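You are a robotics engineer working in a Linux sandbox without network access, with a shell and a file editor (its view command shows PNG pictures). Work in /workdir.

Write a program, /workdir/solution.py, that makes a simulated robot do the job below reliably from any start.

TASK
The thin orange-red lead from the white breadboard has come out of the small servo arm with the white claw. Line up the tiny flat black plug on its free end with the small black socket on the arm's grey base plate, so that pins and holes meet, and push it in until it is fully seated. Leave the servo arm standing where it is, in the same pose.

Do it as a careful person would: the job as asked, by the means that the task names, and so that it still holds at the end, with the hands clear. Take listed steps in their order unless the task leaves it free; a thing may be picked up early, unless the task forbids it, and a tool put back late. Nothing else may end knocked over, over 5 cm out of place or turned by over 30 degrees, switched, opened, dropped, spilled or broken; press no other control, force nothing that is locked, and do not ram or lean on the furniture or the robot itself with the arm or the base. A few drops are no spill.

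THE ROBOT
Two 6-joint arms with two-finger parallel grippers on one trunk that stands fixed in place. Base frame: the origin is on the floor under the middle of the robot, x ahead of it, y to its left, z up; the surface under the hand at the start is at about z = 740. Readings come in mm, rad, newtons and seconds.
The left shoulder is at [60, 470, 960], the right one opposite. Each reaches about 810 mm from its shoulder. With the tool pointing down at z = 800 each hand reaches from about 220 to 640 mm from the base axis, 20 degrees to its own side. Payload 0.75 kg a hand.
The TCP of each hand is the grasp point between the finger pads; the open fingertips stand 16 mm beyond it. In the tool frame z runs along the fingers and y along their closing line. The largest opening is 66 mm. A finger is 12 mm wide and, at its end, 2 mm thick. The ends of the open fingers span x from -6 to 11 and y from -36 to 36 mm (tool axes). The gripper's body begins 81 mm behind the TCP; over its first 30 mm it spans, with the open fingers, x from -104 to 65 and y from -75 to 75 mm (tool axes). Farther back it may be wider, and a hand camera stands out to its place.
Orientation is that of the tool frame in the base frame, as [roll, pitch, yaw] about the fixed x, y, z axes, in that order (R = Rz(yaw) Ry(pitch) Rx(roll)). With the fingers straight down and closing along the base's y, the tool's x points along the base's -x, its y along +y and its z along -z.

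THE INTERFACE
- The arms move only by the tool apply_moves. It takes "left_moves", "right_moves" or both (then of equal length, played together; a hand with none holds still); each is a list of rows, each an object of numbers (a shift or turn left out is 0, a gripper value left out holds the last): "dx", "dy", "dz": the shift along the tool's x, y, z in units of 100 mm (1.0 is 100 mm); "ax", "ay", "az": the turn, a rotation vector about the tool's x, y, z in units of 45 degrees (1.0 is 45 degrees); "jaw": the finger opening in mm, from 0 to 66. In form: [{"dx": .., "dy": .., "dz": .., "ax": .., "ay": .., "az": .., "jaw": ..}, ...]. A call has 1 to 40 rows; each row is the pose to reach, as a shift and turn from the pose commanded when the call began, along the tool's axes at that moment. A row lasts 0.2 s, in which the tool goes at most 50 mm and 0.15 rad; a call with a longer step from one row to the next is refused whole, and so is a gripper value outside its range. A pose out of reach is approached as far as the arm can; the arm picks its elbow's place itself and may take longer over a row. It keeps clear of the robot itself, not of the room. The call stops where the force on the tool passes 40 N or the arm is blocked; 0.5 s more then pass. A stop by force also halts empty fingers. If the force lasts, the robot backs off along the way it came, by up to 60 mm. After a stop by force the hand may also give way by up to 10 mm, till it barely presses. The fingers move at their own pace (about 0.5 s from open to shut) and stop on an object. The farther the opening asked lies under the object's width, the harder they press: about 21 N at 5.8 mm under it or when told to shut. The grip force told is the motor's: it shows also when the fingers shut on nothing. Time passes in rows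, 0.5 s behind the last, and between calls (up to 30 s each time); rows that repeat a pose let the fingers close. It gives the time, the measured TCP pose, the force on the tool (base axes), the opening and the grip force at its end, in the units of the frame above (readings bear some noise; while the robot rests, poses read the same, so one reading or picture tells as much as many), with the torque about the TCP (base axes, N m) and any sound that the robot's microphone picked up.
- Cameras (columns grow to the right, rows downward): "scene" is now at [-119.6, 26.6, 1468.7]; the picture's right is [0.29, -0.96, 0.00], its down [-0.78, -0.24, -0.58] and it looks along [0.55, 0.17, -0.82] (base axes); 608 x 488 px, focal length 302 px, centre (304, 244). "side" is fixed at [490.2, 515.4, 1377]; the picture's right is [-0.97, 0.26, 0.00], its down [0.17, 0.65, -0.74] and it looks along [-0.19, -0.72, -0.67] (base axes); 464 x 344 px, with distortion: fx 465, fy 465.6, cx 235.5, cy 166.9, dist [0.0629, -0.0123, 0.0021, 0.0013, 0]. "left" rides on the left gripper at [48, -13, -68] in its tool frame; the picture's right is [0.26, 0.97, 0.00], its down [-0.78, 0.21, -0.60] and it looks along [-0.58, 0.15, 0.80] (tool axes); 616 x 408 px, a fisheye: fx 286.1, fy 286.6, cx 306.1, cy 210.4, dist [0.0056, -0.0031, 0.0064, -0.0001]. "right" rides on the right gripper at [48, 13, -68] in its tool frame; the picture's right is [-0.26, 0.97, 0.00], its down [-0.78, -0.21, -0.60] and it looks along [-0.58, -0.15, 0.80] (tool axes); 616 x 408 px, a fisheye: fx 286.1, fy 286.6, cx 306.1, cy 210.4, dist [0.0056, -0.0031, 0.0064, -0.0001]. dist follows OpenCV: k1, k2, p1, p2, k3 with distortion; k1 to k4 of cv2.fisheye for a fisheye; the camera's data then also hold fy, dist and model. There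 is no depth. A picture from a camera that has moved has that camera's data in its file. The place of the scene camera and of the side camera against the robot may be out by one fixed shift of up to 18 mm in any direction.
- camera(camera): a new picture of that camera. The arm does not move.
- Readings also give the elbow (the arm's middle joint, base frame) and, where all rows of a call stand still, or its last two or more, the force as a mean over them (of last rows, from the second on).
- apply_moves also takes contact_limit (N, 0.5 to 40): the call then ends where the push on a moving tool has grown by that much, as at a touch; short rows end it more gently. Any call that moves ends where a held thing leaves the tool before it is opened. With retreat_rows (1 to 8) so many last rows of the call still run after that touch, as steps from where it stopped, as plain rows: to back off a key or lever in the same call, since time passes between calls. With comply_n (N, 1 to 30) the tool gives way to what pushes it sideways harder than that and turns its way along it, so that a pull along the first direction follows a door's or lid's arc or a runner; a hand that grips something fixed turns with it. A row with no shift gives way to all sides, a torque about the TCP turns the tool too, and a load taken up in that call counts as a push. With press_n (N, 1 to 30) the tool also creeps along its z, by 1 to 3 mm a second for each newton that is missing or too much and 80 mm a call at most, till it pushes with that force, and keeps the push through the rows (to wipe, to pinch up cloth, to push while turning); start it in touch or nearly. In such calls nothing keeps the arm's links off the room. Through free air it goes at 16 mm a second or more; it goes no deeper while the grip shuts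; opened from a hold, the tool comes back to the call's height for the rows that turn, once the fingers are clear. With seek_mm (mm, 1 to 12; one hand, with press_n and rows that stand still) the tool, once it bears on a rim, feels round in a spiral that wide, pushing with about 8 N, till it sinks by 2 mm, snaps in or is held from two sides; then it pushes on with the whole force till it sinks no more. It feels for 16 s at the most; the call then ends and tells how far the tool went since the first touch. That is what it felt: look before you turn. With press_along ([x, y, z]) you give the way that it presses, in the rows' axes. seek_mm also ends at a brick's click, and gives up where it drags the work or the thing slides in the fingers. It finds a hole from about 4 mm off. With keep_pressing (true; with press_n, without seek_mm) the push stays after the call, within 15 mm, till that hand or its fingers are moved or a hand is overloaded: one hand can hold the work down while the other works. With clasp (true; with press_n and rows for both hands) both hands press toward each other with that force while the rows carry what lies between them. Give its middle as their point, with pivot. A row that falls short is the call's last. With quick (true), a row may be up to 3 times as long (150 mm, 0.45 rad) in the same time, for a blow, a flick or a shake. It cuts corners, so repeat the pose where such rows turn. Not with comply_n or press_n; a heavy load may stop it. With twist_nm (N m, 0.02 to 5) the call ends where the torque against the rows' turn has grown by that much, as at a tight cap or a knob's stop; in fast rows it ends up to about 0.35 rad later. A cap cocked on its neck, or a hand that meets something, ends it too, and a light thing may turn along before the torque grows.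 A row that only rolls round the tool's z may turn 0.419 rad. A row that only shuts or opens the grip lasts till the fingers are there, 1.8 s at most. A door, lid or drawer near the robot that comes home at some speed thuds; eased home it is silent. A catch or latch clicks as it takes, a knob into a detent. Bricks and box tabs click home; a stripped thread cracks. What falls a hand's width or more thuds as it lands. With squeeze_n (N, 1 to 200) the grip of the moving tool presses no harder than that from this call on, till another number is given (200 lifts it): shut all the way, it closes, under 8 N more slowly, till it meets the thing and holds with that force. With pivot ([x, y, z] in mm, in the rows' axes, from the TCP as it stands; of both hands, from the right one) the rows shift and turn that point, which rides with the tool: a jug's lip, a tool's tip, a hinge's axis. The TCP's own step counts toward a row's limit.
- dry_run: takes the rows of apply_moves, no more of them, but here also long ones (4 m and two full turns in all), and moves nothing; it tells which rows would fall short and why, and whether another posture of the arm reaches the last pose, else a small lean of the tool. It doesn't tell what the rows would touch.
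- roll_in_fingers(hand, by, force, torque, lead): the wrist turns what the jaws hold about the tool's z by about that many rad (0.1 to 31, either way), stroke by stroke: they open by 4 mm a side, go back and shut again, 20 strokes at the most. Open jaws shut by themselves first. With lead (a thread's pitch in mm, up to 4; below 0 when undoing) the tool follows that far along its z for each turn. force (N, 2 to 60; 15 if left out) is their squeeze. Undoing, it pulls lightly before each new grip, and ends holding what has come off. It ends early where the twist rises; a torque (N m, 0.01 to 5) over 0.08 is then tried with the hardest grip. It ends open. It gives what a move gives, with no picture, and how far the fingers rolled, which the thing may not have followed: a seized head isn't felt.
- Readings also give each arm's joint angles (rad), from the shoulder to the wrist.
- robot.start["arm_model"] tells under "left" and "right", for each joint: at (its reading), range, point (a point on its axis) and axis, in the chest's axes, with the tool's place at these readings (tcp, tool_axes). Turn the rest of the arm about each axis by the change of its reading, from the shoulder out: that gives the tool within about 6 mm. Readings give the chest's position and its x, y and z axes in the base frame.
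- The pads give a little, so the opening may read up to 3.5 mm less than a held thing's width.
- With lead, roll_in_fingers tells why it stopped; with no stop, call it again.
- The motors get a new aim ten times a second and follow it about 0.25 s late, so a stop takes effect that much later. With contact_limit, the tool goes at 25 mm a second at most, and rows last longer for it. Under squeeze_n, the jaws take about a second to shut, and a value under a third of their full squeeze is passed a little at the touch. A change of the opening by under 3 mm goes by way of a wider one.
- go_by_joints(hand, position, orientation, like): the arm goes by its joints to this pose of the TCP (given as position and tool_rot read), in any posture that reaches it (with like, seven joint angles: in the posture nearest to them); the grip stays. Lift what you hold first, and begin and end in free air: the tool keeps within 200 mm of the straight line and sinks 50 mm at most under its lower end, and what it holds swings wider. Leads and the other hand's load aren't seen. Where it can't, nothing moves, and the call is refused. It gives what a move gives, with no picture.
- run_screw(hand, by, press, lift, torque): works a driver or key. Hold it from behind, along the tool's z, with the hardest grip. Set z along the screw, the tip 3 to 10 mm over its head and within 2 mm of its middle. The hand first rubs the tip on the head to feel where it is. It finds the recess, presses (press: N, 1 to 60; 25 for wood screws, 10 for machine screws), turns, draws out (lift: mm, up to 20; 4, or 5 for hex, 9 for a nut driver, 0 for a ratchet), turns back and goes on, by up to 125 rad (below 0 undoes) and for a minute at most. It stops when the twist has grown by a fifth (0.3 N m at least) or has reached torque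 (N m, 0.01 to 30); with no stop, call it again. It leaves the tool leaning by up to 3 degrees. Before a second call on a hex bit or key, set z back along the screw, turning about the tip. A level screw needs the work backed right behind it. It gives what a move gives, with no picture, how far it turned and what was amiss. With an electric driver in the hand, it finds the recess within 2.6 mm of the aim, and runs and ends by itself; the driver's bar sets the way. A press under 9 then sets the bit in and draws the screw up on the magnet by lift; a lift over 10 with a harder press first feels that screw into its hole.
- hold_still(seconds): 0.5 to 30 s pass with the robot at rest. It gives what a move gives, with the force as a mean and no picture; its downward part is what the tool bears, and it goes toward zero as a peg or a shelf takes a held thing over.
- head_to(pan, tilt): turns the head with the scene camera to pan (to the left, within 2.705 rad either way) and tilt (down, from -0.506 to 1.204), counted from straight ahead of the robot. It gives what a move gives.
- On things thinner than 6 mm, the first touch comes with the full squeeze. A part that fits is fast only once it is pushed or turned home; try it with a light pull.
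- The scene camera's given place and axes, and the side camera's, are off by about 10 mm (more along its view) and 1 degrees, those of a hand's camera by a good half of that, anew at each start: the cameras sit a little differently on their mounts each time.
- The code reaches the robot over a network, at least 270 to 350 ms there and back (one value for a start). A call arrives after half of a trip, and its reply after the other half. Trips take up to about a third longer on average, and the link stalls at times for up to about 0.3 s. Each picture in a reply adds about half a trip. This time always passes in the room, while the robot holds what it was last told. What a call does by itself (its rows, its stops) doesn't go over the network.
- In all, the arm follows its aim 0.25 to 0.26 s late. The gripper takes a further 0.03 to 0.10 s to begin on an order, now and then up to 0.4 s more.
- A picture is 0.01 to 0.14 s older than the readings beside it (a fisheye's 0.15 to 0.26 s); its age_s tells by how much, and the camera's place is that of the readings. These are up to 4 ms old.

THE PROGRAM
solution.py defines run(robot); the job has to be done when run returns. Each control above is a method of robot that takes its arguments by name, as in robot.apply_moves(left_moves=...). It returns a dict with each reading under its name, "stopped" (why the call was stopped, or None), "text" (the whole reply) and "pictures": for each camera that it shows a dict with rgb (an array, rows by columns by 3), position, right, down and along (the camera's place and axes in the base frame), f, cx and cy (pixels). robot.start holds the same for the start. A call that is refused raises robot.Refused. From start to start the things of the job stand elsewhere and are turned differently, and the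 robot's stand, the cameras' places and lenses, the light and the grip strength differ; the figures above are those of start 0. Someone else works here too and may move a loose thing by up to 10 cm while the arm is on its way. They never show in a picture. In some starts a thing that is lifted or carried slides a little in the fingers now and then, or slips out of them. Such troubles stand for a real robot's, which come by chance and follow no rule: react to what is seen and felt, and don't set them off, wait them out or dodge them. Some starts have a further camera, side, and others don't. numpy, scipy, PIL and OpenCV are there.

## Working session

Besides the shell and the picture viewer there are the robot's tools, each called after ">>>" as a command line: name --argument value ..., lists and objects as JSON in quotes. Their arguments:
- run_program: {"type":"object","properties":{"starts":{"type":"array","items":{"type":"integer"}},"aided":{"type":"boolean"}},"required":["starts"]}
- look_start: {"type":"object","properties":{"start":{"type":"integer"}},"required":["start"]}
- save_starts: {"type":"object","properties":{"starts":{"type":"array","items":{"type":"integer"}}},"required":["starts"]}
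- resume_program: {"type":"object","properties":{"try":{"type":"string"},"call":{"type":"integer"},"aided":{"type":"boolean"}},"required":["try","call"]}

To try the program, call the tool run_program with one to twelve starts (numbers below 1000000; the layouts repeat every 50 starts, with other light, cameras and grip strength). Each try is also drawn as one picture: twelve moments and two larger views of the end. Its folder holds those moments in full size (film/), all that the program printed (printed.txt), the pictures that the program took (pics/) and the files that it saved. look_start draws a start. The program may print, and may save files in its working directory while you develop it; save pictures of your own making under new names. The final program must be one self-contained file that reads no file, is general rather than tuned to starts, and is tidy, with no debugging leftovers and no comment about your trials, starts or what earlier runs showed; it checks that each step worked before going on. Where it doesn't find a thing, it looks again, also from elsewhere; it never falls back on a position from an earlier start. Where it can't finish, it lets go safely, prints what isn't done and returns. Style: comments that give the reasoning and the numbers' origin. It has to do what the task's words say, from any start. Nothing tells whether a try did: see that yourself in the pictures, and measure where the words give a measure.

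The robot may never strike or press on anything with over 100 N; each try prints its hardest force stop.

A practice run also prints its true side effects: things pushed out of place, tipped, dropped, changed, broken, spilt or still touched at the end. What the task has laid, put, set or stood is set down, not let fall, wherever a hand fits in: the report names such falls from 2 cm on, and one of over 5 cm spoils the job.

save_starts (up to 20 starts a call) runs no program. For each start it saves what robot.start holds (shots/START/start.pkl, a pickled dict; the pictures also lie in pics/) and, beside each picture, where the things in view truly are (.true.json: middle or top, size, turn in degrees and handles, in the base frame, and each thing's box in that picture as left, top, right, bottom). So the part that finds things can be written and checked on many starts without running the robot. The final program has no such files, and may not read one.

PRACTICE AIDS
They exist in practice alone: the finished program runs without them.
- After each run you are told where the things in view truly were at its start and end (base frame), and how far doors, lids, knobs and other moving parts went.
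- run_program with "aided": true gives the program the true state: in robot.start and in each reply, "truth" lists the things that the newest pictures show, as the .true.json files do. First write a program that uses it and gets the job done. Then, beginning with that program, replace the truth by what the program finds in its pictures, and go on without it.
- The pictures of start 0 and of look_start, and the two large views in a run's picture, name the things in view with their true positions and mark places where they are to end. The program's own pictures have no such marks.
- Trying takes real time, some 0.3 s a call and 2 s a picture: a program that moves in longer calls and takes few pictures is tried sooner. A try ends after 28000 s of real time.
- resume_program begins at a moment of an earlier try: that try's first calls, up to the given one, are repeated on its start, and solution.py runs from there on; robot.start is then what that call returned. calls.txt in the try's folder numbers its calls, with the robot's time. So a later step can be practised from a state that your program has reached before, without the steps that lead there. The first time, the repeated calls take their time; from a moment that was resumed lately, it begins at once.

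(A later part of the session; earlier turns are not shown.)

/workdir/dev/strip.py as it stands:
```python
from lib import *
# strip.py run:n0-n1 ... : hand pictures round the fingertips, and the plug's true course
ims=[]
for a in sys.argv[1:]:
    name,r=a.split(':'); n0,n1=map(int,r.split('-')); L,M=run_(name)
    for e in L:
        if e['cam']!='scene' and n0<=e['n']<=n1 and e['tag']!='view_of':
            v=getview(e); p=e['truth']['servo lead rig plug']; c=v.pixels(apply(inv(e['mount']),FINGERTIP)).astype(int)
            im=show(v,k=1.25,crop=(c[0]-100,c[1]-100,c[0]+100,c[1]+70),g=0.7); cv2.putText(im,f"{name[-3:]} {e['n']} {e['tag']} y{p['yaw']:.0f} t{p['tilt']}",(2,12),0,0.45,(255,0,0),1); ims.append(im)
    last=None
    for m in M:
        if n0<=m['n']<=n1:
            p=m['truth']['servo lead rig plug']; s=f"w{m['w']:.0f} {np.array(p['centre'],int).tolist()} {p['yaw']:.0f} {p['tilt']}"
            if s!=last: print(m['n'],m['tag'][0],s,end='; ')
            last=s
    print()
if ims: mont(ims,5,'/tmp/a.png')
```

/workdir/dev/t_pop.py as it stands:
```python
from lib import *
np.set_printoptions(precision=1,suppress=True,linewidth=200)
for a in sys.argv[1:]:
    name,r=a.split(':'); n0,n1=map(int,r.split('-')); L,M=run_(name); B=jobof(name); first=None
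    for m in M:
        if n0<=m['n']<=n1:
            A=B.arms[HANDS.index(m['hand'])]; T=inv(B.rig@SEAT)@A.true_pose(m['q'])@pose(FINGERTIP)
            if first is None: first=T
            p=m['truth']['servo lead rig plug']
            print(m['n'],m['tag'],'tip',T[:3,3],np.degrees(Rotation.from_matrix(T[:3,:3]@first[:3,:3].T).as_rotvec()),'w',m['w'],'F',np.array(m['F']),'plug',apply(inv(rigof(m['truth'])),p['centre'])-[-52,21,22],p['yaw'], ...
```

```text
truly, at the start (base frame, mm): servo lead rig plug middle [456.0, 176.0, 746.0], turned 36.0 degrees; servo claw rig middle [432.0, -114.0, 765.0], turned -159.0 degrees; claw finger middle [295.0, -145.0, 828.0], turned to 17.5 degrees (shut 0.0, open 35.0); claw thumb middle [309.0, -182.0, 828.0], turned to 17.5 degrees (shut 0.0, open 35.0); claw boom middle [385.0, -122.0, 826.0], turned to -0.0 degrees (shut -25.0, open 50.0); claw wrist middle [336.0, -144.0, 815.0], turned to 0.0 degrees (shut -75.0, open 75.0); claw turntable middle [431.0, -111.0, 815.0], turned to -0.0 degrees (shut -75.0, open 75.0); tilt knob middle [513.0, 269.0, 769.0], turned to -50.0 degrees (shut -150.0, open 150.0); roll knob middle [494.0, 294.0, 769.0], turned to -0.0 degrees (shut -150.0, open 150.0); claw knob middle [533.0, 244.0, 769.0], turned to 0.0 degrees (shut -150.0, open 150.0); pan knob middle [474.0, 319.0, 769.0], turned to 0.0 degrees (shut -150.0, open 150.0); knob board middle [522.0, 287.0, 760.0], turned -52.0 degrees; servo lead middle [585.0, 226.0, 758.0]; crocodile clip middle [550.0, 362.0, 800.0], turned -142.0 degrees; crocodile clip middle [608.0, 288.0, 793.0], turned -142.0 degrees; roll wire middle [553.0, 366.0, 793.0]
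truly, at the end (base frame, mm): servo lead rig plug middle [427.0, 39.0, 747.0], turned 135.0 degrees; servo claw rig middle [432.0, -114.0, 765.0], turned -159.0 degrees; crocodile clip middle [550.0, 362.0, 800.0], turned -142.0 degrees; stripboard middle [475.0, -595.0, 748.0], turned -84.0 degrees; pliers middle [557.0, -615.0, 748.0], turned -94.0 degrees; weight disc middle [598.0, 363.0, 768.0], turned -102.0 degrees; breadboard middle [634.0, 371.0, 806.0], turned -142.0 degrees; claw thumb middle [309.0, -182.0, 828.0], turned to 17.5 degrees (shut 0.0, open 35.0); knob board middle [522.0, 287.0, 760.0], turned -52.0 degrees; fibreboard base plate middle [632.0, 451.0, 742.0], turned -113.0 degrees; crocodile clip middle [608.0, 288.0, 793.0], turned -142.0 degrees; claw finger middle [295.0, -145.0, 828.0], turned to 17.5 degrees (shut 0.0, open 35.0); claw wrist middle [336.0, -144.0, 815.0], turned to 0.0 degrees (shut -75.0, open 75.0); claw boom middle [385.0, -122.0, 826.0], turned to -0.0 degrees (shut -25.0, open 50.0); screw dish middle [680.0, -410.0, 753.0], turned -90.0 degrees; claw turntable middle [431.0, -111.0, 815.0], turned to -0.0 degrees (shut -75.0, open 75.0)
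truly, parts that move: claw finger turns from 0 (shut) to 35 (open) degrees: 17.5 at the start, 17.5 to 17.5 on the way, 17.5 at the end; claw thumb turns from 0 (shut) to 35 (open) degrees: 17.5 at the start, 17.5 to 17.5 on the way, 17.5 at the end; claw boom turns from -25 (shut) to 50 (open) degrees: -0 at the start, -0 to -0 on the way, -0 at the end; claw wrist turns from -75 (shut) to 75 (open) degrees: 0 at the start, 0 to 0 on the way, 0 at the end; claw turntable turns from -75 (shut) to 75 (open) degrees: -0 at the start, -0 to -0 on the way, -0 at the end; tilt knob turns from -150 (shut) to 150 (open) degrees: -50 at the start, -50 to -50 on the way, -50 at the end; roll knob turns from -150 (shut) to 150 (open) degrees: -0 at the start, -0 to -0 on the way, -0 at the end; claw knob turns from -150 (shut) to 150 (open) degrees: 0 at the start, 0 to 0 on the way, 0 at the end
stored s.pkl 30
[40] [457.7 173.  746.4] yaw 36 tilt 1 46 grip none
aim [-1.  0. -0.] 1.05
lead 1.4 1.0
dragged 5.26 left [  -5.6 -136.7] 50.0
[84] close views show no plug near [433. -13. 769.] @inspect<new<find_plug<attempt
[99] close views show no plug near [458. 174. 746.] @inspect<new<find_plug<attempt
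[107] close views show no plug near [560. 151. 746.] @inspect<new<find_plug<attempt
[124] close views show no plug near [565. 156. 746.] @inspect<new<find_plug<attempt
[133] close views show no plug near [476.  33. 746.] @inspect<new<find_plug<attempt
[138] the right hand cannot get a view of [570. 176. 754.] @view_of<inspect<new<find_plug
[147] close views show no plug near [576. 137. 746.] @inspect<new<find_plug<attempt
[161] close views show no plug near [599. 216. 746.] @inspect<new<find_plug<attempt
[169] close views show no plug near [746. 453. 746.] @inspect<new<find_plug<attempt
[174] the right hand cannot get a view of [573. 190. 754.] @view_of<inspect<new<find_plug
[186] close views show no plug near [427. -11. 770.] @inspect<new<find_plug<attempt
[197] [428.5 -11.7 768.6] yaw 87 tilt 18 46 grip none
aim [-2.  1. -0.] 1.05
  [210] ['stopped in row 1 (left hand): the force on the tool passed its limit at 40 N (the readings are from after the stop); the commanded pose is now the measured one']
[211] the left hand did not get there: stopped in row 1 (left hand): the force on the tool passed its limit at 40 N (the readings are from after the stop); the commanded pose is now the measured one @play<_logged<grip<close_on
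[231] [433.7 -11.7 770.6] yaw 90 tilt 22 11 grip none
aim [0. 0. 0.] 0.66
lead 0.0 0.0
[249] the lead has not come along @drag<new<attempt<run
Not done: the plug is not in its socket.
END 262 699.4 TRUE [427.0, 39.0, 747.0] inrig [ -50.2 -144.6    7. ] yaw 135.0 tilt 66

start 735: the program ran to its end; ended at 293 s after 130 calls; force stops 0; side effects: none; picture: runs/083_start735/film.png
truly, at the start (base frame, mm): servo lead rig plug middle [433.0, 125.0, 746.0], turned 149.0 degrees; servo claw rig middle [414.0, -151.0, 765.0], turned -43.0 degrees; pan knob middle [524.0, 219.0, 769.0], turned to 0.0 degrees (shut -150.0, open 150.0); roll knob middle [544.0, 194.0, 769.0], turned to -0.0 degrees (shut -150.0, open 150.0); claw turntable middle [412.0, -154.0, 815.0], turned to -0.0 degrees (shut -75.0, open 75.0); claw boom middle [442.0, -190.0, 826.0], turned to -0.0 degrees (shut -25.0, open 50.0); tilt knob middle [563.0, 169.0, 769.0], turned to -50.0 degrees (shut -150.0, open 150.0); knob board middle [572.0, 187.0, 760.0], turned -52.0 degrees; claw knob middle [583.0, 144.0, 769.0], turned to 0.0 degrees (shut -150.0, open 150.0); crocodile clip middle [600.0, 262.0, 800.0], turned -142.0 degrees; roll wire middle [603.0, 266.0, 793.0]; claw wire middle [616.0, 244.0, 798.0]; pan wire middle [605.0, 265.0, 794.0]; claw wrist middle [483.0, -224.0, 815.0], turned to 0.0 degrees (shut -75.0, open 75.0); claw finger middle [502.0, -260.0, 828.0], turned to 17.5 degrees (shut 0.0, open 35.0); tilt wire middle [649.0, 230.0, 801.0]
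truly, at the end (base frame, mm): servo lead rig plug middle [390.0, -100.0, 762.0], turned -45.0 degrees; servo claw rig middle [414.0, -151.0, 765.0], turned -43.0 degrees; claw finger middle [502.0, -260.0, 828.0], turned to 17.5 degrees (shut 0.0, open 35.0); claw wrist middle [483.0, -223.0, 815.0], turned to 0.1 degrees (shut -75.0, open 75.0); claw thumb middle [529.0, -231.0, 828.0], turned to 17.5 degrees (shut 0.0, open 35.0); claw boom middle [442.0, -189.0, 826.0], turned to -0.2 degrees (shut -25.0, open 50.0); crocodile clip middle [598.0, 263.0, 800.0], turned -145.0 degrees; roll wire middle [602.0, 266.0, 793.0]; pan wire middle [603.0, 265.0, 795.0]; claw turntable middle [411.0, -154.0, 815.0], turned to 0.0 degrees (shut -75.0, open 75.0); stripboard middle [525.0, -695.0, 748.0], turned -84.0 degrees; claw wire middle [615.0, 244.0, 798.0]; tilt wire middle [647.0, 229.0, 802.0]; pliers middle [607.0, -716.0, 748.0], turned -94.0 degrees; weight disc middle [649.0, 263.0, 768.0], turned -102.0 degrees; test cube middle [700.0, -435.0, 748.0], turned -78.0 degrees
truly, parts that move: pan knob turns from -150 (shut) to 150 (open) degrees: 0 at the start, 0 to 0 on the way, 0 at the end; roll knob turns from -150 (shut) to 150 (open) degrees: -0 at the start, -0 to -0 on the way, 0 at the end; claw turntable turns from -75 (shut) to 75 (open) degrees: -0 at the start, -0 to -0 on the way, 0 at the end; claw boom turns from -25 (shut) to 50 (open) degrees: -0 at the start, -0.2 to -0 on the way, -0.2 at the end; tilt knob turns from -150 (shut) to 150 (open) degrees: -50 at the start, -50 to -50 on the way, -50 at the end; claw knob turns from -150 (shut) to 150 (open) degrees: 0 at the start, 0 to 0 on the way, -0 at the end; claw wrist turns from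 -75 (shut) to 75 (open) degrees: 0 at the start, 0 to 0.1 on the way, 0.1 at the end; claw finger turns from 0 (shut) to 35 (open) degrees: 17.5 at the start, 17.5 to 17.5 on the way, 17.5 at the end
stored s.pkl 30
[40] [436.3 125.5 746.6] yaw 149 tilt 0 46 grip 10.0 right w3 lean -20 open 21
   wound 0.66 est 454
aim [-1.  0.  0.] 0.98
lead 1.4 1.0
dragged 3.02 left [-94.4  77.9] 25.0
[77] [343.2 192.4 745.8] yaw 166 tilt 3 44 grip 0.8 left w12 lean 43 open 20
   wound 0.03 est 454
  [108] ['heard: snap']
ins 0 0 0 [ 0.6  0.6  0.3  0.2 -0.  -0.1] 11.5
END 130 292.4 TRUE [390.0, -100.0, 762.0] inrig [-52.3  20.9  22. ] yaw -45.0 tilt 0

start 707: the program ran to its end; ended at 362 s after 183 calls; force stops 0; side effects: none; picture: runs/083_start707/film.png
truly, at the start (base frame, mm): servo lead rig plug middle [501.0, 182.0, 746.0], turned -157.0 degrees; servo claw rig middle [433.0, 1.0, 765.0], turned 112.0 degrees; claw finger middle [399.0, 137.0, 828.0], turned to 17.5 degrees (shut 0.0, open 35.0); claw thumb middle [363.0, 122.0, 828.0], turned to 17.5 degrees (shut 0.0, open 35.0); claw wrist middle [401.0, 96.0, 815.0], turned to 0.0 degrees (shut -75.0, open 75.0); claw turntable middle [436.0, 2.0, 815.0], turned to -0.0 degrees (shut -75.0, open 75.0); claw boom middle [424.0, 48.0, 826.0], turned to -0.0 degrees (shut -25.0, open 50.0); pan knob middle [524.0, 319.0, 769.0], turned to 0.0 degrees (shut -150.0, open 150.0); roll knob middle [544.0, 294.0, 769.0], turned to -0.0 degrees (shut -150.0, open 150.0); tilt knob middle [563.0, 269.0, 769.0], turned to -50.0 degrees (shut -150.0, open 150.0); claw knob middle [583.0, 244.0, 769.0], turned to 0.0 degrees (shut -150.0, open 150.0); knob board middle [572.0, 287.0, 760.0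], turned -52.0 degrees; crocodile clip middle [600.0, 362.0, 800.0], turned -142.0 degrees; claw wire middle [616.0, 344.0, 798.0]; roll wire middle [603.0, 366.0, 793.0]; pan wire middle [605.0, 365.0, 794.0]
truly, at the end (base frame, mm): servo lead rig plug middle [433.0, -55.0, 762.0], turned 112.0 degrees; servo claw rig middle [433.0, 1.0, 765.0], turned 112.0 degrees; pan knob middle [524.0, 319.0, 769.0], turned to 0.0 degrees (shut -150.0, open 150.0); stripboard middle [525.0, -595.0, 748.0], turned -84.0 degrees; crocodile clip middle [600.0, 362.0, 800.0], turned -142.0 degrees; roll wire middle [603.0, 366.0, 793.0]; pan wire middle [605.0, 365.0, 794.0]; roll knob middle [544.0, 294.0, 769.0], turned to -0.0 degrees (shut -150.0, open 150.0); tilt knob middle [563.0, 269.0, 769.0], turned to -50.0 degrees (shut -150.0, open 150.0); pliers middle [607.0, -615.0, 748.0], turned -94.0 degrees; knob board middle [572.0, 287.0, 760.0], turned -52.0 degrees; weight disc middle [648.0, 363.0, 768.0], turned -102.0 degrees; breadboard middle [684.0, 371.0, 806.0], turned -142.0 degrees; claw finger middle [399.0, 137.0, 827.0], turned to 17.5 degrees (shut 0.0, open 35.0); claw knob middle [583.0, 244.0, 769.0], turned to 0.0 degrees (shut -150.0, open 150.0); claw thumb middle [363.0, 122.0, 828.0], turned to 17.5 degrees (shut 0.0, open 35.0)
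truly, parts that move: claw finger turns from 0 (shut) to 35 (open) degrees: 17.5 at the start, 17.5 to 17.5 on the way, 17.5 at the end; claw thumb turns from 0 (shut) to 35 (open) degrees: 17.5 at the start, 17.5 to 17.5 on the way, 17.5 at the end; claw wrist turns from -75 (shut) to 75 (open) degrees: 0 at the start, 0 to 0.2 on the way, 0.2 at the end; claw turntable turns from -75 (shut) to 75 (open) degrees: -0 at the start, -0 to -0 on the way, -0 at the end; claw boom turns from -25 (shut) to 50 (open) degrees: -0 at the start, -0.4 to -0 on the way, -0.4 at the end; pan knob turns from -150 (shut) to 150 (open) degrees: 0 at the start, 0 to 0 on the way, 0 at the end; roll knob turns from -150 (shut) to 150 (open) degrees: -0 at the start, -0 to -0 on the way, -0 at the end; tilt knob turns from -150 (shut) to 150 (open) degrees: -50 at the start, -50 to -50 on the way, -50 at the end
stored s.pkl 33
[43] [497.2 178.3 747.2] yaw -157 tilt 0 46 grip none
aim [0. 0. 0.] 0.99
lead 0.4 1.0
dragged 8.77 left [  50.5 -157.8] -25.0
[79] [545.9  23.6 747.5] yaw -146 tilt 9 46 grip 6.6 right w3 lean 26 open 19
   wound 0.00 est 478
  [161] ['heard: snap']
ins -2.5 -1 -15 [ 0.4  0.9  1.  14.5  0.1  0.4] 2.0
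END 183 361.6 TRUE [433.0, -55.0, 762.0] inrig [-51.9  21.   22. ] yaw 112.0 tilt 0

start 731: the program ran to its end; ended at 641 s after 345 calls; force stops 0; side effects: none; picture: runs/083_start731/film.png
truly, at the start (base frame, mm): servo lead rig plug middle [477.0, 129.0, 746.0], turned 1.0 degrees; servo claw rig middle [481.0, -41.0, 765.0], turned -102.0 degrees; claw finger middle [432.0, -172.0, 828.0], turned to 17.5 degrees (shut 0.0, open 35.0); claw boom middle [462.0, -85.0, 826.0], turned to -0.0 degrees (shut -25.0, open 50.0); claw wrist middle [454.0, -138.0, 815.0], turned to 0.0 degrees (shut -75.0, open 75.0); claw thumb middle [471.0, -181.0, 828.0], turned to 17.5 degrees (shut 0.0, open 35.0); claw turntable middle [477.0, -40.0, 815.0], turned to -0.0 degrees (shut -75.0, open 75.0); tilt knob middle [563.0, 269.0, 769.0], turned to -50.0 degrees (shut -150.0, open 150.0); claw knob middle [583.0, 244.0, 769.0], turned to 0.0 degrees (shut -150.0, open 150.0); knob board middle [572.0, 287.0, 760.0], turned -52.0 degrees; crocodile clip middle [600.0, 362.0, 800.0], turned -142.0 degrees; claw wire middle [616.0, 344.0, 798.0]; roll wire middle [603.0, 366.0, 793.0]; servo lead middle [603.0, 248.0, 761.0]; pan wire middle [605.0, 365.0, 794.0]; tilt wire middle [649.0, 330.0, 801.0]
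truly, at the end (base frame, mm): servo lead rig plug middle [512.0, 6.0, 762.0], turned -107.0 degrees; servo claw rig middle [480.0, -41.0, 765.0], turned -102.0 degrees; crocodile clip middle [600.0, 362.0, 800.0], turned -142.0 degrees; stripboard middle [525.0, -595.0, 748.0], turned -84.0 degrees; pan wire middle [605.0, 365.0, 794.0]; claw finger middle [434.0, -173.0, 827.0], turned to 17.5 degrees (shut 0.0, open 35.0); claw thumb middle [472.0, -180.0, 827.0], turned to 17.5 degrees (shut 0.0, open 35.0); tilt knob middle [563.0, 269.0, 769.0], turned to -50.0 degrees (shut -150.0, open 150.0); knob board middle [572.0, 287.0, 760.0], turned -52.0 degrees; pliers middle [607.0, -616.0, 748.0], turned -94.0 degrees; weight disc middle [649.0, 363.0, 768.0], turned -102.0 degrees; breadboard middle [684.0, 371.0, 806.0], turned -142.0 degrees; claw knob middle [583.0, 244.0, 769.0], turned to -0.0 degrees (shut -150.0, open 150.0); claw wrist middle [455.0, -137.0, 814.0], turned to 0.3 degrees (shut -75.0, open 75.0); crocodile clip middle [658.0, 288.0, 793.0], turned -142.0 degrees; fibreboard base plate middle [682.0, 450.0, 742.0], turned -113.0 degrees
truly, parts that move: claw finger turns from 0 (shut) to 35 (open) degrees: 17.5 at the start, 17.5 to 17.5 on the way, 17.5 at the end; claw boom turns from -25 (shut) to 50 (open) degrees: -0 at the start, -3.8 to -0 on the way, -0.7 at the end; claw wrist turns from -75 (shut) to 75 (open) degrees: 0 at the start, 0 to 0.3 on the way, 0.3 at the end; claw thumb turns from 0 (shut) to 35 (open) degrees: 17.5 at the start, 17.5 to 17.5 on the way, 17.5 at the end; claw turntable turns from -75 (shut) to 75 (open) degrees: -0 at the start, -3.4 to 0.2 on the way, 0.2 at the end; tilt knob turns from -150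 (shut) to 150 (open) degrees: -50 at the start, -50 to -50 on the way, -50 at the end; claw knob turns from -150 (shut) to 150 (open) degrees: 0 at the start, 0 to 0 on the way, -0 at the end; roll knob turns from -150 (shut) to 150 (open) degrees: -0 at the start, -0 to -0 on the way, 0 at the end
stored s.pkl 29
[39] [471.9 125.9 747.6] yaw 2 tilt 3 45 grip 1.5 left w12 lean 47 open 28
   wound 0.00 est 372
[55] the fingers are 0.0 mm apart, not on the plug as planned @sight_held<new<pick<attempt
[76] [511.1 143.7 747.4] yaw 44 tilt 13 36 grip 4.0 left w12 lean 49 open 28
   wound 0.00 est 372
aim [0. 0. 0.] 1.04
lead 0.8 1.0
dragged 4.15 left [-56.6  52.6] 0.0
[113] [450.7 169.1 747.5] yaw 8 tilt 11 46 grip 3.0 left w12 lean 47 open 28
   wound 0.00 est 372
[129] the fingers are 0.0 mm apart, not on the plug as planned @sight_held<new<pick<attempt
[151] [486.3 183.9 747.6] yaw 39 tilt 27 42 grip 6.6 left w3 lean -6 open 19
   wound 0.00 est 372
aim [0. 0. 0.] 0.87
lead 0.8 1.0
dragged 4.24 left [-62.4 104. ] -0.0
[188] [423.4 269.5 748.1] yaw 15 tilt 24 46 grip 3.7 left w3 lean -29 open 11
   wound 0.00 est 372
  [323] ['heard: snap']
ins 0 -1 -15 [-0.8  0.   0.3 15.1 -0.2  0.1] 2.0
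END 345 641.2 TRUE [512.0, 6.0, 762.0] inrig [-52.6  21.5  22. ] yaw -107.0 tilt 0

start 740: the program ran to its end; ended at 278 s after 129 calls; force stops 0; side effects: none; picture: runs/083_start740/film.png
truly, at the start (base frame, mm): servo lead rig plug middle [482.0, 94.0, 746.0], turned -171.0 degrees; servo claw rig middle [484.0, -34.0, 765.0], turned 1.0 degrees; claw turntable middle [484.0, -38.0, 815.0], turned to -0.0 degrees (shut -75.0, open 75.0); claw boom middle [531.0, -43.0, 826.0], turned to -0.0 degrees (shut -25.0, open 50.0); claw wrist middle [584.0, -39.0, 815.0], turned to 0.0 degrees (shut -75.0, open 75.0); knob board middle [622.0, 237.0, 760.0], turned -52.0 degrees; claw finger middle [623.0, -52.0, 828.0], turned to 17.5 degrees (shut 0.0, open 35.0); crocodile clip middle [650.0, 312.0, 800.0], turned -142.0 degrees; claw thumb middle [622.0, -12.0, 828.0], turned to 17.5 degrees (shut 0.0, open 35.0); roll wire middle [653.0, 316.0, 793.0]; pan wire middle [655.0, 315.0, 794.0]; claw wire middle [666.0, 294.0, 798.0]; tilt wire middle [699.0, 280.0, 801.0]; servo lead middle [677.0, 180.0, 758.0]; crocodile clip middle [708.0, 238.0, 793.0], turned -142.0 degrees; weight disc middle [698.0, 313.0, 768.0], turned -102.0 degrees
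truly, at the end (base frame, mm): servo lead rig plug middle [432.0, -14.0, 762.0], turned 1.0 degrees; servo claw rig middle [484.0, -34.0, 765.0], turned 1.0 degrees; pan knob middle [562.0, 270.0, 769.0], turned to -0.0 degrees (shut -150.0, open 150.0); crocodile clip middle [641.0, 307.0, 800.0], turned -149.0 degrees; stripboard middle [575.0, -645.0, 748.0], turned -84.0 degrees; pan wire middle [647.0, 309.0, 794.0]; roll knob middle [580.0, 243.0, 769.0], turned to -0.0 degrees (shut -150.0, open 150.0); tilt knob middle [597.0, 217.0, 769.0], turned to -50.0 degrees (shut -150.0, open 150.0); knob board middle [608.0, 234.0, 760.0], turned -56.0 degrees; pliers middle [657.0, -665.0, 748.0], turned -94.0 degrees; weight disc middle [699.0, 313.0, 768.0], turned -102.0 degrees; breadboard middle [726.0, 306.0, 806.0], turned -149.0 degrees; fibreboard base plate middle [732.0, 401.0, 742.0], turned -113.0 degrees; crocodile clip middle [690.0, 226.0, 793.0], turned -149.0 degrees; servo lead middle [577.0, 139.0, 774.0]
truly, parts that move: claw turntable turns from -75 (shut) to 75 (open) degrees: -0 at the start, -0 to -0 on the way, -0 at the end; claw boom turns from -25 (shut) to 50 (open) degrees: -0 at the start, -0.2 to -0 on the way, -0.2 at the end; claw wrist turns from -75 (shut) to 75 (open) degrees: 0 at the start, 0 to 0.1 on the way, 0.1 at the end; claw finger turns from 0 (shut) to 35 (open) degrees: 17.5 at the start, 17.5 to 17.5 on the way, 17.5 at the end; claw thumb turns from 0 (shut) to 35 (open) degrees: 17.5 at the start, 17.5 to 17.5 on the way, 17.5 at the end; claw knob turns from -150 (shut) to 150 (open) degrees: 0 at the start, 0 to 0 on the way, -0 at the end; tilt knob turns from -150 (shut) to 150 (open) degrees: -50 at the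 start, -50 to -50 on the way, -50 at the end; roll knob turns from -150 (shut) to 150 (open) degrees: -0 at the start, -0 to -0 on the way, -0 at the end
stored s.pkl 30
[40] [478.6  96.1 745.9] yaw -170 tilt 0 46 grip 3.8 left w3 lean -20 open 19
   wound 1.00 est 431
aim [-0. -1. -0.] 1.0
lead 1.7 1.0
dragged 2.28 left [-109.6  114.1] 25.0
[77] [375.1 202.  745.7] yaw -168 tilt 2 46 grip 0.5 left w12 lean 42 open 20
   wound 0.07 est 431
  [107] ['heard: snap']
ins 0 1 0 [-0.2  0.  -0.2 -0.1 -0.3 -0.3] 11.5
END 129 277.9 TRUE [432.0, -14.0, 762.0] inrig [-51.6  20.9  22. ] yaw 1.0 tilt 0

start 715: the program ran to its end; ended at 329 s after 165 calls; force stops 0; side effects: none; picture: runs/083_start715/film.png
truly, at the start (base frame, mm): servo lead rig plug middle [320.0, 96.0, 746.0], turned -55.0 degrees; servo claw rig middle [473.0, -77.0, 765.0], turned -105.0 degrees; claw finger middle [418.0, -206.0, 828.0], turned to 17.5 degrees (shut 0.0, open 35.0); claw boom middle [452.0, -120.0, 826.0], turned to -0.0 degrees (shut -25.0, open 50.0); claw wrist middle [441.0, -172.0, 815.0], turned to 0.0 degrees (shut -75.0, open 75.0); claw thumb middle [457.0, -216.0, 828.0], turned to 17.5 degrees (shut 0.0, open 35.0); claw turntable middle [470.0, -76.0, 815.0], turned to -0.0 degrees (shut -75.0, open 75.0); servo lead middle [527.0, 222.0, 765.0]; claw knob middle [583.0, 244.0, 769.0], turned to 0.0 degrees (shut -150.0, open 150.0); knob board middle [572.0, 287.0, 760.0], turned -52.0 degrees
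truly, at the end (base frame, mm): servo lead rig plug middle [506.0, -32.0, 762.0], turned -111.0 degrees; servo claw rig middle [473.0, -77.0, 765.0], turned -105.0 degrees; stripboard middle [525.0, -595.0, 748.0], turned -84.0 degrees; claw thumb middle [457.0, -216.0, 828.0], turned to 17.5 degrees (shut 0.0, open 35.0); claw finger middle [419.0, -206.0, 828.0], turned to 17.5 degrees (shut 0.0, open 35.0); claw wrist middle [442.0, -172.0, 815.0], turned to 0.0 degrees (shut -75.0, open 75.0); pliers middle [607.0, -616.0, 748.0], turned -94.0 degrees; knob board middle [572.0, 287.0, 760.0], turned -52.0 degrees; tilt wire middle [649.0, 330.0, 801.0]; weight disc middle [649.0, 363.0, 768.0], turned -102.0 degrees; capacitor middle [674.0, 336.0, 814.0], turned -142.0 degrees; breadboard middle [684.0, 371.0, 806.0], turned -142.0 degrees; servo lead board plug middle [693.0, 366.0, 813.0], turned -142.0 degrees; claw knob middle [583.0, 244.0, 769.0], turned to 0.0 degrees (shut -150.0, open 150.0); crocodile clip middle [658.0, 288.0, 793.0], turned -142.0 degrees; fibreboard base plate middle [682.0, 451.0, 742.0], turned -113.0 degrees
truly, parts that move: claw finger turns from 0 (shut) to 35 (open) degrees: 17.5 at the start, 17.5 to 17.5 on the way, 17.5 at the end; claw boom turns from -25 (shut) to 50 (open) degrees: -0 at the start, -0.1 to -0 on the way, -0.1 at the end; claw wrist turns from -75 (shut) to 75 (open) degrees: 0 at the start, 0 to 0 on the way, 0 at the end; claw thumb turns from 0 (shut) to 35 (open) degrees: 17.5 at the start, 17.5 to 17.5 on the way, 17.5 at the end; claw turntable turns from -75 (shut) to 75 (open) degrees: -0 at the start, -0 to -0 on the way, -0 at the end; claw knob turns from -150 (shut) to 150 (open) degrees: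 0 at the start, 0 to 0 on the way, 0 at the end; tilt knob turns from -150 (shut) to 150 (open) degrees: -50 at the start, -50 to -50 on the way, -50 at the end; roll knob turns from -150 (shut) to 150 (open) degrees: -0 at the start, -0 to -0 on the way, 0 at the end
stored s.pkl 30
[40] [318.9  96.5 746.4] yaw -54 tilt 34 28 grip 6.3 left w3 lean -15 open 19
   wound 0.00 est 434
aim [ 0.  2. -0.] 1.02
lead 0.9 1.0
dragged 2.11 left [ 3.9 -5.4] -0.0
[77] [304.4 106.8 746.2] yaw -80 tilt 23 36 grip 8.0 left w3 lean 25 open 19
   wound 0.00 est 434
aim [-1. -1. -0.] 1.05
lead 1.3 1.0
dragged 5.23 left [ 88.9 -90.9] -0.0
[113] [392.   11.  746.9] yaw -53 tilt 14 45 grip 3.2 left w3 lean 42 open 11
   wound 0.00 est 434
  [143] ['heard: snap']
ins 0 1 0 [-0.4  0.4 -0.6  0.1 -0.1  0.1] 2.2
END 165 329.0 TRUE [506.0, -32.0, 762.0] inrig [-52.   20.2  22. ] yaw -111.0 tilt 0

start 712: the program ran to its end; ended at 309 s after 131 calls; force stops 0; side effects: none; picture: runs/083_start712/film.png
truly, at the start (base frame, mm): servo lead rig plug middle [411.0, 97.0, 746.0], turned -97.0 degrees; servo claw rig middle [369.0, -105.0, 765.0], turned 75.0 degrees; claw thumb middle [386.0, 34.0, 828.0], turned to 17.5 degrees (shut 0.0, open 35.0); claw finger middle [424.0, 24.0, 828.0], turned to 17.5 degrees (shut 0.0, open 35.0); claw wrist middle [401.0, -10.0, 815.0], turned to 0.0 degrees (shut -75.0, open 75.0); claw boom middle [390.0, -63.0, 826.0], turned to -0.0 degrees (shut -25.0, open 50.0); claw turntable middle [372.0, -106.0, 815.0], turned to -0.0 degrees (shut -75.0, open 75.0); pan knob middle [474.0, 269.0, 769.0], turned to 0.0 degrees (shut -150.0, open 150.0); knob board middle [522.0, 237.0, 760.0], turned -52.0 degrees; crocodile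 clip middle [550.0, 312.0, 800.0], turned -142.0 degrees; claw wire middle [566.0, 294.0, 798.0]; roll wire middle [553.0, 316.0, 793.0]; pan wire middle [555.0, 315.0, 794.0]; servo lead middle [586.0, 191.0, 758.0]; crocodile clip middle [609.0, 238.0, 793.0], turned -142.0 degrees; tilt wire middle [599.0, 280.0, 801.0]
truly, at the end (base frame, mm): servo lead rig plug middle [335.0, -150.0, 762.0], turned 73.0 degrees; servo claw rig middle [369.0, -105.0, 765.0], turned 75.0 degrees; crocodile clip middle [541.0, 283.0, 801.0], turned -159.0 degrees; pan wire middle [547.0, 285.0, 795.0]; stripboard middle [475.0, -645.0, 748.0], turned -84.0 degrees; claw wire middle [552.0, 262.0, 798.0]; weight disc middle [598.0, 313.0, 768.0], turned -102.0 degrees; pliers middle [557.0, -666.0, 748.0], turned -94.0 degrees; fibreboard base plate middle [632.0, 400.0, 742.0], turned -113.0 degrees; knob board middle [494.0, 220.0, 760.0], turned -68.0 degrees; breadboard middle [625.0, 267.0, 806.0], turned -159.0 degrees; test cube middle [650.0, -385.0, 748.0], turned -78.0 degrees; crocodile clip middle [575.0, 196.0, 792.0], turned -159.0 degrees; screw dish middle [680.0, -460.0, 753.0], turned -90.0 degrees; claw turntable middle [372.0, -106.0, 815.0], turned to 0.0 degrees (shut -75.0, open 75.0); claw boom middle [390.0, -63.0, 826.0], turned to -0.2 degrees (shut -25.0, open 50.0)
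truly, parts that move: claw thumb turns from 0 (shut) to 35 (open) degrees: 17.5 at the start, 17.5 to 17.5 on the way, 17.5 at the end; claw finger turns from 0 (shut) to 35 (open) degrees: 17.5 at the start, 17.5 to 17.5 on the way, 17.5 at the end; claw wrist turns from -75 (shut) to 75 (open) degrees: 0 at the start, 0 to 0.1 on the way, 0.1 at the end; claw boom turns from -25 (shut) to 50 (open) degrees: -0 at the start, -0.2 to -0 on the way, -0.2 at the end; claw turntable turns from -75 (shut) to 75 (open) degrees: -0 at the start, -0 to -0 on the way, 0 at the end; pan knob turns from -150 (shut) to 150 (open) degrees: 0 at the start, 0 to 0 on the way, -0 at the end; roll knob turns from -150 (shut) to 150 (open) degrees: -0 at the start, -0 to -0 on the way, -0 at the end; claw knob turns from -150 (shut) to 150 (open) degrees: 0 at the start, 0 to 0 on the way, -0 at the end
stored s.pkl 31
[41] [410.2 100.9 745.4] yaw -95 tilt 2 39 grip none
aim [-1. -0. -0.] 1.0
lead 0.2 1.0
dragged 5.63 left [-155.8   -9.4] -50.0
[77] [266.3 111.4 745.9] yaw -124 tilt 6 16 grip 3.1 right w3 lean 28 open 19
   wound 0.00 est 524
  [110] ['heard: snap']
ins 0 -1 0 [ 0.6 -0.4 -0.5  0.1 -0.3 -0.3] 2.0
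The socket lies at the end of the lead's reach, so the breadboard may have been drawn along.
END 131 308.7 TRUE [335.0, -150.0, 762.0] inrig [-52.3  21.2  22. ] yaw 73.0 tilt 0

start 783: the program ran to its end; ended at 193 s after 91 calls; force stops 0; side effects: none; picture: runs/083_start783/film.png
truly, at the start (base frame, mm): servo lead rig plug middle [286.0, 57.0, 746.0], turned 165.0 degrees; servo claw rig middle [396.0, -62.0, 765.0], turned 18.0 degrees; claw turntable middle [397.0, -66.0, 815.0], turned to -0.0 degrees (shut -75.0, open 75.0); claw boom middle [443.0, -57.0, 826.0], turned to -0.0 degrees (shut -25.0, open 50.0); pan knob middle [474.0, 219.0, 769.0], turned to 0.0 degrees (shut -150.0, open 150.0); roll knob middle [494.0, 194.0, 769.0], turned to -0.0 degrees (shut -150.0, open 150.0); claw wrist middle [493.0, -38.0, 815.0], turned to 0.0 degrees (shut -75.0, open 75.0); tilt knob middle [513.0, 169.0, 769.0], turned to -50.0 degrees (shut -150.0, open 150.0); crocodile clip middle [550.0, 262.0, 800.0], turned -142.0 degrees; claw finger middle [534.0, -39.0, 828.0], turned to 17.5 degrees (shut 0.0, open 35.0); servo lead middle [510.0, 131.0, 764.0]; claw wire middle [566.0, 244.0, 798.0]; roll wire middle [553.0, 266.0, 793.0]; pan wire middle [555.0, 265.0, 794.0]; knob board middle [522.0, 187.0, 760.0], turned -52.0 degrees; claw thumb middle [522.0, -1.0, 828.0], turned to 17.5 degrees (shut 0.0, open 35.0)
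truly, at the end (base frame, mm): servo lead rig plug middle [340.0, -58.0, 762.0], turned 15.0 degrees; servo claw rig middle [396.0, -62.0, 765.0], turned 18.0 degrees; crocodile clip middle [549.0, 263.0, 800.0], turned -144.0 degrees; pan wire middle [554.0, 265.0, 795.0]; stripboard middle [475.0, -695.0, 748.0], turned -84.0 degrees; claw wire middle [565.0, 244.0, 798.0]; test cube middle [650.0, -435.0, 748.0], turned -78.0 degrees; tilt wire middle [597.0, 229.0, 802.0]; weight disc middle [599.0, 263.0, 768.0], turned -102.0 degrees; breadboard middle [633.0, 269.0, 806.0], turned -144.0 degrees; fibreboard base plate middle [632.0, 351.0, 742.0], turned -113.0 degrees; pliers middle [557.0, -716.0, 748.0], turned -94.0 degrees; screw dish middle [680.0, -510.0, 753.0], turned -90.0 degrees; knob board middle [522.0, 187.0, 760.0], turned -52.0 degrees; crocodile clip middle [604.0, 187.0, 793.0], turned -144.0 degrees; claw turntable middle [397.0, -65.0, 815.0], turned to -0.0 degrees (shut -75.0, open 75.0)
truly, parts that move: claw turntable turns from -75 (shut) to 75 (open) degrees: -0 at the start, -0 to -0 on the way, -0 at the end; claw boom turns from -25 (shut) to 50 (open) degrees: -0 at the start, -0.1 to -0 on the way, -0.1 at the end; pan knob turns from -150 (shut) to 150 (open) degrees: 0 at the start, 0 to 0 on the way, 0 at the end; roll knob turns from -150 (shut) to 150 (open) degrees: -0 at the start, -0 to -0 on the way, 0 at the end; claw wrist turns from -75 (shut) to 75 (open) degrees: 0 at the start, 0 to 0.1 on the way, 0.1 at the end; tilt knob turns from -150 (shut) to 150 (open) degrees: -50 at the start, -50 to -50 on the way, -50 at the end; claw finger turns from 0 (shut) to 35 (open) degrees: 17.5 at the start, 17.5 to 17.5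 on the way, 17.5 at the end; claw thumb turns from 0 (shut) to 35 (open) degrees: 17.5 at the start, 17.5 to 17.5 on the way, 17.5 at the end
stored s.pkl 30
[40] [281.3  58.6 746.2] yaw 165 tilt 1 34 grip 2.5 left w12 lean 24 open 20
   wound 0.77 est 426
slack 10.75
  [69] ['heard: snap']
ins 0 3 0 [ 0.   0.4  1.4 -0.   0.1  0.1] 11.3
END 91 192.9 TRUE [340.0, -58.0, 762.0] inrig [-52.   21.1  22. ] yaw 15.0 tilt 0

start 786: the program ran to its end; ended at 221 s after 90 calls; force stops 0; side effects: none; picture: runs/083_start786/film.png
truly, at the start (base frame, mm): servo lead rig plug middle [498.0, 46.0, 746.0], turned -112.0 degrees; servo claw rig middle [443.0, -158.0, 765.0], turned 173.0 degrees; claw finger middle [308.0, -123.0, 828.0], turned to 17.5 degrees (shut 0.0, open 35.0); claw thumb middle [303.0, -162.0, 828.0], turned to 17.5 degrees (shut 0.0, open 35.0); claw wrist middle [344.0, -140.0, 815.0], turned to 0.0 degrees (shut -75.0, open 75.0); claw boom middle [398.0, -143.0, 826.0], turned to -0.0 degrees (shut -25.0, open 50.0); claw turntable middle [443.0, -155.0, 815.0], turned to -0.0 degrees (shut -75.0, open 75.0); pan knob middle [524.0, 219.0, 769.0], turned to 0.0 degrees (shut -150.0, open 150.0); roll knob middle [544.0, 194.0, 769.0], turned to -0.0 degrees (shut -150.0, open 150.0); tilt knob middle [563.0, 169.0, 769.0], turned to -50.0 degrees (shut -150.0, open 150.0); knob board middle [572.0, 187.0, 760.0], turned -52.0 degrees; crocodile clip middle [600.0, 262.0, 800.0], turned -142.0 degrees; claw wire middle [616.0, 244.0, 798.0]; roll wire middle [603.0, 266.0, 793.0]; pan wire middle [605.0, 265.0, 794.0]; crocodile clip middle [659.0, 188.0, 793.0], turned -142.0 degrees
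truly, at the end (base frame, mm): servo lead rig plug middle [492.0, -185.0, 762.0], turned 173.0 degrees; servo claw rig middle [443.0, -158.0, 765.0], turned 173.0 degrees; claw thumb middle [303.0, -161.0, 828.0], turned to 17.5 degrees (shut 0.0, open 35.0); stripboard middle [525.0, -695.0, 748.0], turned -84.0 degrees; claw boom middle [398.0, -143.0, 826.0], turned to -0.1 degrees (shut -25.0, open 50.0); claw turntable middle [443.0, -155.0, 815.0], turned to -0.0 degrees (shut -75.0, open 75.0); pan knob middle [524.0, 219.0, 769.0], turned to 0.0 degrees (shut -150.0, open 150.0); claw wrist middle [344.0, -140.0, 815.0], turned to 0.0 degrees (shut -75.0, open 75.0); claw finger middle [308.0, -122.0, 828.0], turned to 17.5 degrees (shut 0.0, open 35.0); roll knob middle [544.0, 194.0, 769.0], turned to -0.0 degrees (shut -150.0, open 150.0); test cube middle [700.0, -435.0, 748.0], turned -78.0 degrees; pliers middle [607.0, -716.0, 748.0], turned -94.0 degrees; weight disc middle [649.0, 263.0, 768.0], turned -102.0 degrees; breadboard middle [684.0, 271.0, 806.0], turned -142.0 degrees; fibreboard base plate middle [682.0, 350.0, 742.0], turned -113.0 degrees; tilt knob middle [563.0, 169.0, 769.0], turned to -50.0 degrees (shut -150.0, open 150.0)
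truly, parts that move: claw finger turns from 0 (shut) to 35 (open) degrees: 17.5 at the start, 17.5 to 17.5 on the way, 17.5 at the end; claw thumb turns from 0 (shut) to 35 (open) degrees: 17.5 at the start, 17.5 to 17.5 on the way, 17.5 at the end; claw wrist turns from -75 (shut) to 75 (open) degrees: 0 at the start, 0 to 0 on the way, 0 at the end; claw boom turns from -25 (shut) to 50 (open) degrees: -0 at the start, -0.1 to -0 on the way, -0.1 at the end; claw turntable turns from -75 (shut) to 75 (open) degrees: -0 at the start, -0 to -0 on the way, -0 at the end; pan knob turns from -150 (shut) to 150 (open) degrees: 0 at the start, 0 to 0 on the way, 0 at the end; roll knob turns from -150 (shut) to 150 (open) degrees: -0 at the start, -0 to -0 on the way, -0 at the end; tilt knob turns from -150 (shut) to 150 (open) degrees: -50 at the start, -50 to -50 on the way, -50 at the end
stored s.pkl 30
[40] [499.5  45.5 745.6] yaw -112 tilt 1 46 grip 3.6 right w3 lean -20 open 21
   wound 0.00 est 494
  [69] ['heard: snap']
ins 0 3 0 [-0.5  0.4  3.1  0.   0.  -0.1] 2.0
The socket lies at the end of the lead's reach, so the breadboard may have been drawn along.
END 90 220.8 TRUE [492.0, -185.0, 762.0] inrig [-51.9  20.8  22. ] yaw 173.0 tilt 0
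```

```bash
cd /workdir/dev; grep 'held\|hover\|socket\|seat\|approach' ../runs/083_start733/detail.txt | cut -c1-170; python t_pop.py 083_start733:52-80 | cut -c1-150; python strip.py 083_start733:41-66 083_start733:165-180 >/dev/null
```

```text
44 approach [ 1.84 -0.51  1.6 ] [ 0.24  2.54 -0.59] 0.98
46 approach [ 1.85 -0.54  1.57] [ 0.97  2.84 -0.7 ] 0.9807692307692307
48 approach [ 1.6  -0.85  1.36] [ 0.64  2.99 -0.77] 0.9811320754716981
57 held 11.5 [0.13 0.04 0.  ] [-0.32 -0.28  0.1 ] 0.8453947368421053
57 held [292.1  55.8 765.5] yaw 165 tilt 4 TRUE [296.0, 53.0, 765.0] inrig [-59.6 140.3  25. ] yaw 165.0 tilt 0
58 seat 1.0113068205773392 [0. 0. 0. 0. 0. 0.]
61 held 11.5 [-0.14 -0.06  0.  ] [-1.58  0.13  4.14] 0.6278260869565218
61 held [321.7 -32.  772.6] yaw -31 tilt 24 TRUE [327.0, -33.0, 769.0] inrig [-56.7  48.9  29. ] yaw -35.0 tilt 15
61 seat 0.633579122517685 [0. 0. 0. 0. 0. 0.]
65 socket [-0.32 -0.23  0.64] [0.08 0.04 0.24] 0.8
65 hover [-57.4  22.8  28.8] yaw 0 tilt 0 TRUE [336.0, -57.0, 766.0] inrig [-55.5  23.3  26. ] yaw 14.0 tilt 18
171 held 11.5 [-0.48  0.    0.  ] [ 0.49 -0.25 -0.96] 0.5595238095238095
171 held [319.3 -32.6 777.6] yaw -30 tilt 24 TRUE [328.0, -37.0, 775.0] inrig [-56.9  44.8  35. ] yaw -54.0 tilt 56
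171 seat 0.7370143997007232 [0. 0. 0. 0. 0. 0.]
175 socket [-0.22  0.02  0.64] [0.05 0.04 0.24] 0.7638888888888888
175 hover [-58.6  21.1  31.4] yaw -0 tilt 0 TRUE [339.0, -58.0, 771.0] inrig [-53.   21.4  31. ] yaw 20.0 tilt 70
52 creep tip [-15.4 124.8 -13.2] [0. 0. 0.] w 19.9 F [ 5.5 -6.8 -0.8] plug [-15.8 126.2 -16. ] 165.0 0
53 creep tip [-15.9 125.9 -16.1] [ 0.1 -0.4 -0.4] w 19.9 F [-1.1  1.4  3.6] plug [-15.8 126.2 -16. ] 165.0 0
54 creep tip [-17.  126.3 -16.2] [ 0.3  0.1 -0.1] w 19.9 F [ 3.8 -5.6 -4.4] plug [-15.8 126.2 -16. ] 165.0 0
55 grip tip [-17.1 126.9 -16. ] [ 0.5  0.1 -0. ] w 11.5 F [ 10.7 -14.4   0.5] plug [-15.8 126.2 -16. ] 165.0 0
56 follow tip [ -8.9 120.6   3.1] [ 0.6 -0.  -0.2] w 11.5 F [-2.7  1.9 -7.3] plug [ -8.5 119.6   3. ] 165.0 0
60 follow tip [-5.7 27.   9.9] [  4.7 -34.5 167. ] w 11.5 F [ 4.6 -8.4  2. ] plug [-4.7 27.9  7. ] -35.0 15
62 follow tip [-14.   -6.7   8.2] [  -6.2   -4.  -144.1] w 11.5 F [-3.5 12.3  2.4] plug [-12.6  -6.3   5. ] 14.0 18
63 follow tip [-4.9  0.8  7.4] [  -5.9   -3.2 -144.1] w 11.5 F [ 10.7 -30.1  -7.1] plug [-3.8  1.3  4. ] 14.0 18
64 creep tip [-4.9  1.5  6.9] [  -5.9   -3.3 -144. ] w 11.5 F [ 12.4 -28.9  -6.4] plug [-3.8  1.3  4. ] 14.0 18
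66 creep tip [-0.2 -1.3  9.7] [  -6.1   -4.3 -143.9] w 11.5 F [-8.4 20.2  3.3] plug [ 0.6 -1.2  6. ] 15.0 18
67 creep tip [ 0.2 -0.9  6.3] [  -6.3   -3.9 -144.2] w 11.5 F [-2.1  2.   6. ] plug [ 1.9 -0.5  3. ] 14.0 18
68 creep tip [ 0.8 -0.   3.1] [  -5.9   -3.7 -144.1] w 11.5 F [-3.9 10.9  5. ] plug [2.2 0.4 0. ] 14.0 18
69 creep tip [0.6 0.1 3.3] [  -5.9   -3.7 -144. ] w 11.5 F [ 0.1 -1.7  1. ] plug [2.2 0.4 0. ] 14.0 18
70 creep tip [ 0.8 -0.9  2.4] [  -5.8   -4.2 -144.3] w 11.5 F [ 2.3 -2.7  5. ] plug [ 1.9 -0.5  0. ] 14.0 18
71 creep tip [0.1 0.4 3. ] [  -6.2   -3.7 -143.7] w 11.5 F [-7.5 17.3  4.5] plug [1.2 0.8 0. ] 14.0 17
72 creep tip [ 0.5 -1.4  3. ] [  -6.2   -4.1 -144. ] w 11.5 F [-2.9  6.3  5.8] plug [ 1.6 -1.5  0. ] 14.0 18
73 creep tip [ 0.9 -2.4  2.5] [  -5.3   -4.6 -144.4] w 11.5 F [  6.8 -19.9   9.2] plug [ 2.5 -1.8 -1. ] 14.0 18
74 creep tip [-0.2 -1.6  1.7] [  -5.9   -4.2 -144.2] w 11.5 F [ 2.2 -8.  10.2] plug [ 1.6 -1.5 -1. ] 14.0 24
75 creep tip [-0.5 -0.6  1.1] [  -6.    -3.7 -144.1] w 11.5 F [-4.4  8.6 10.8] plug [ 1.9 -0.5 -1. ] 15.0 30
76 creep tip [-0.9  3.1  1.8] [  -5.8   -2.7 -143.7] w 11.5 F [  7.4 -16.7  -8.1] plug [1.2 3.9 0. ] 15.0 33
77 creep tip [-2.8  1.1  2.2] [  -6.    -3.2 -144. ] w 11.5 F [  8.5 -21.9  -6.1] plug [-0.7  1.4  0. ] 15.0 33
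78 creep tip [-2.1 -0.2  2.7] [  -6.1   -3.8 -143.9] w 11.5 F [  7.9 -20.9  -5.5] plug [-0.   0.1  1. ] 15.0 33
79 creep tip [-1.9 -0.2  1. ] [  -5.6   -4.  -144.3] w 11.5 F [  4.8 -14.    0.2] plug [-0.   0.1 -1. ] 15.0 33
80 creep tip [-3.  -0.8  2.8] [  -6.2   -3.7 -144.3] w 11.5 F [-9.9 25.   4.2] plug [-0.3 -0.8  1. ] 15.0 33
```

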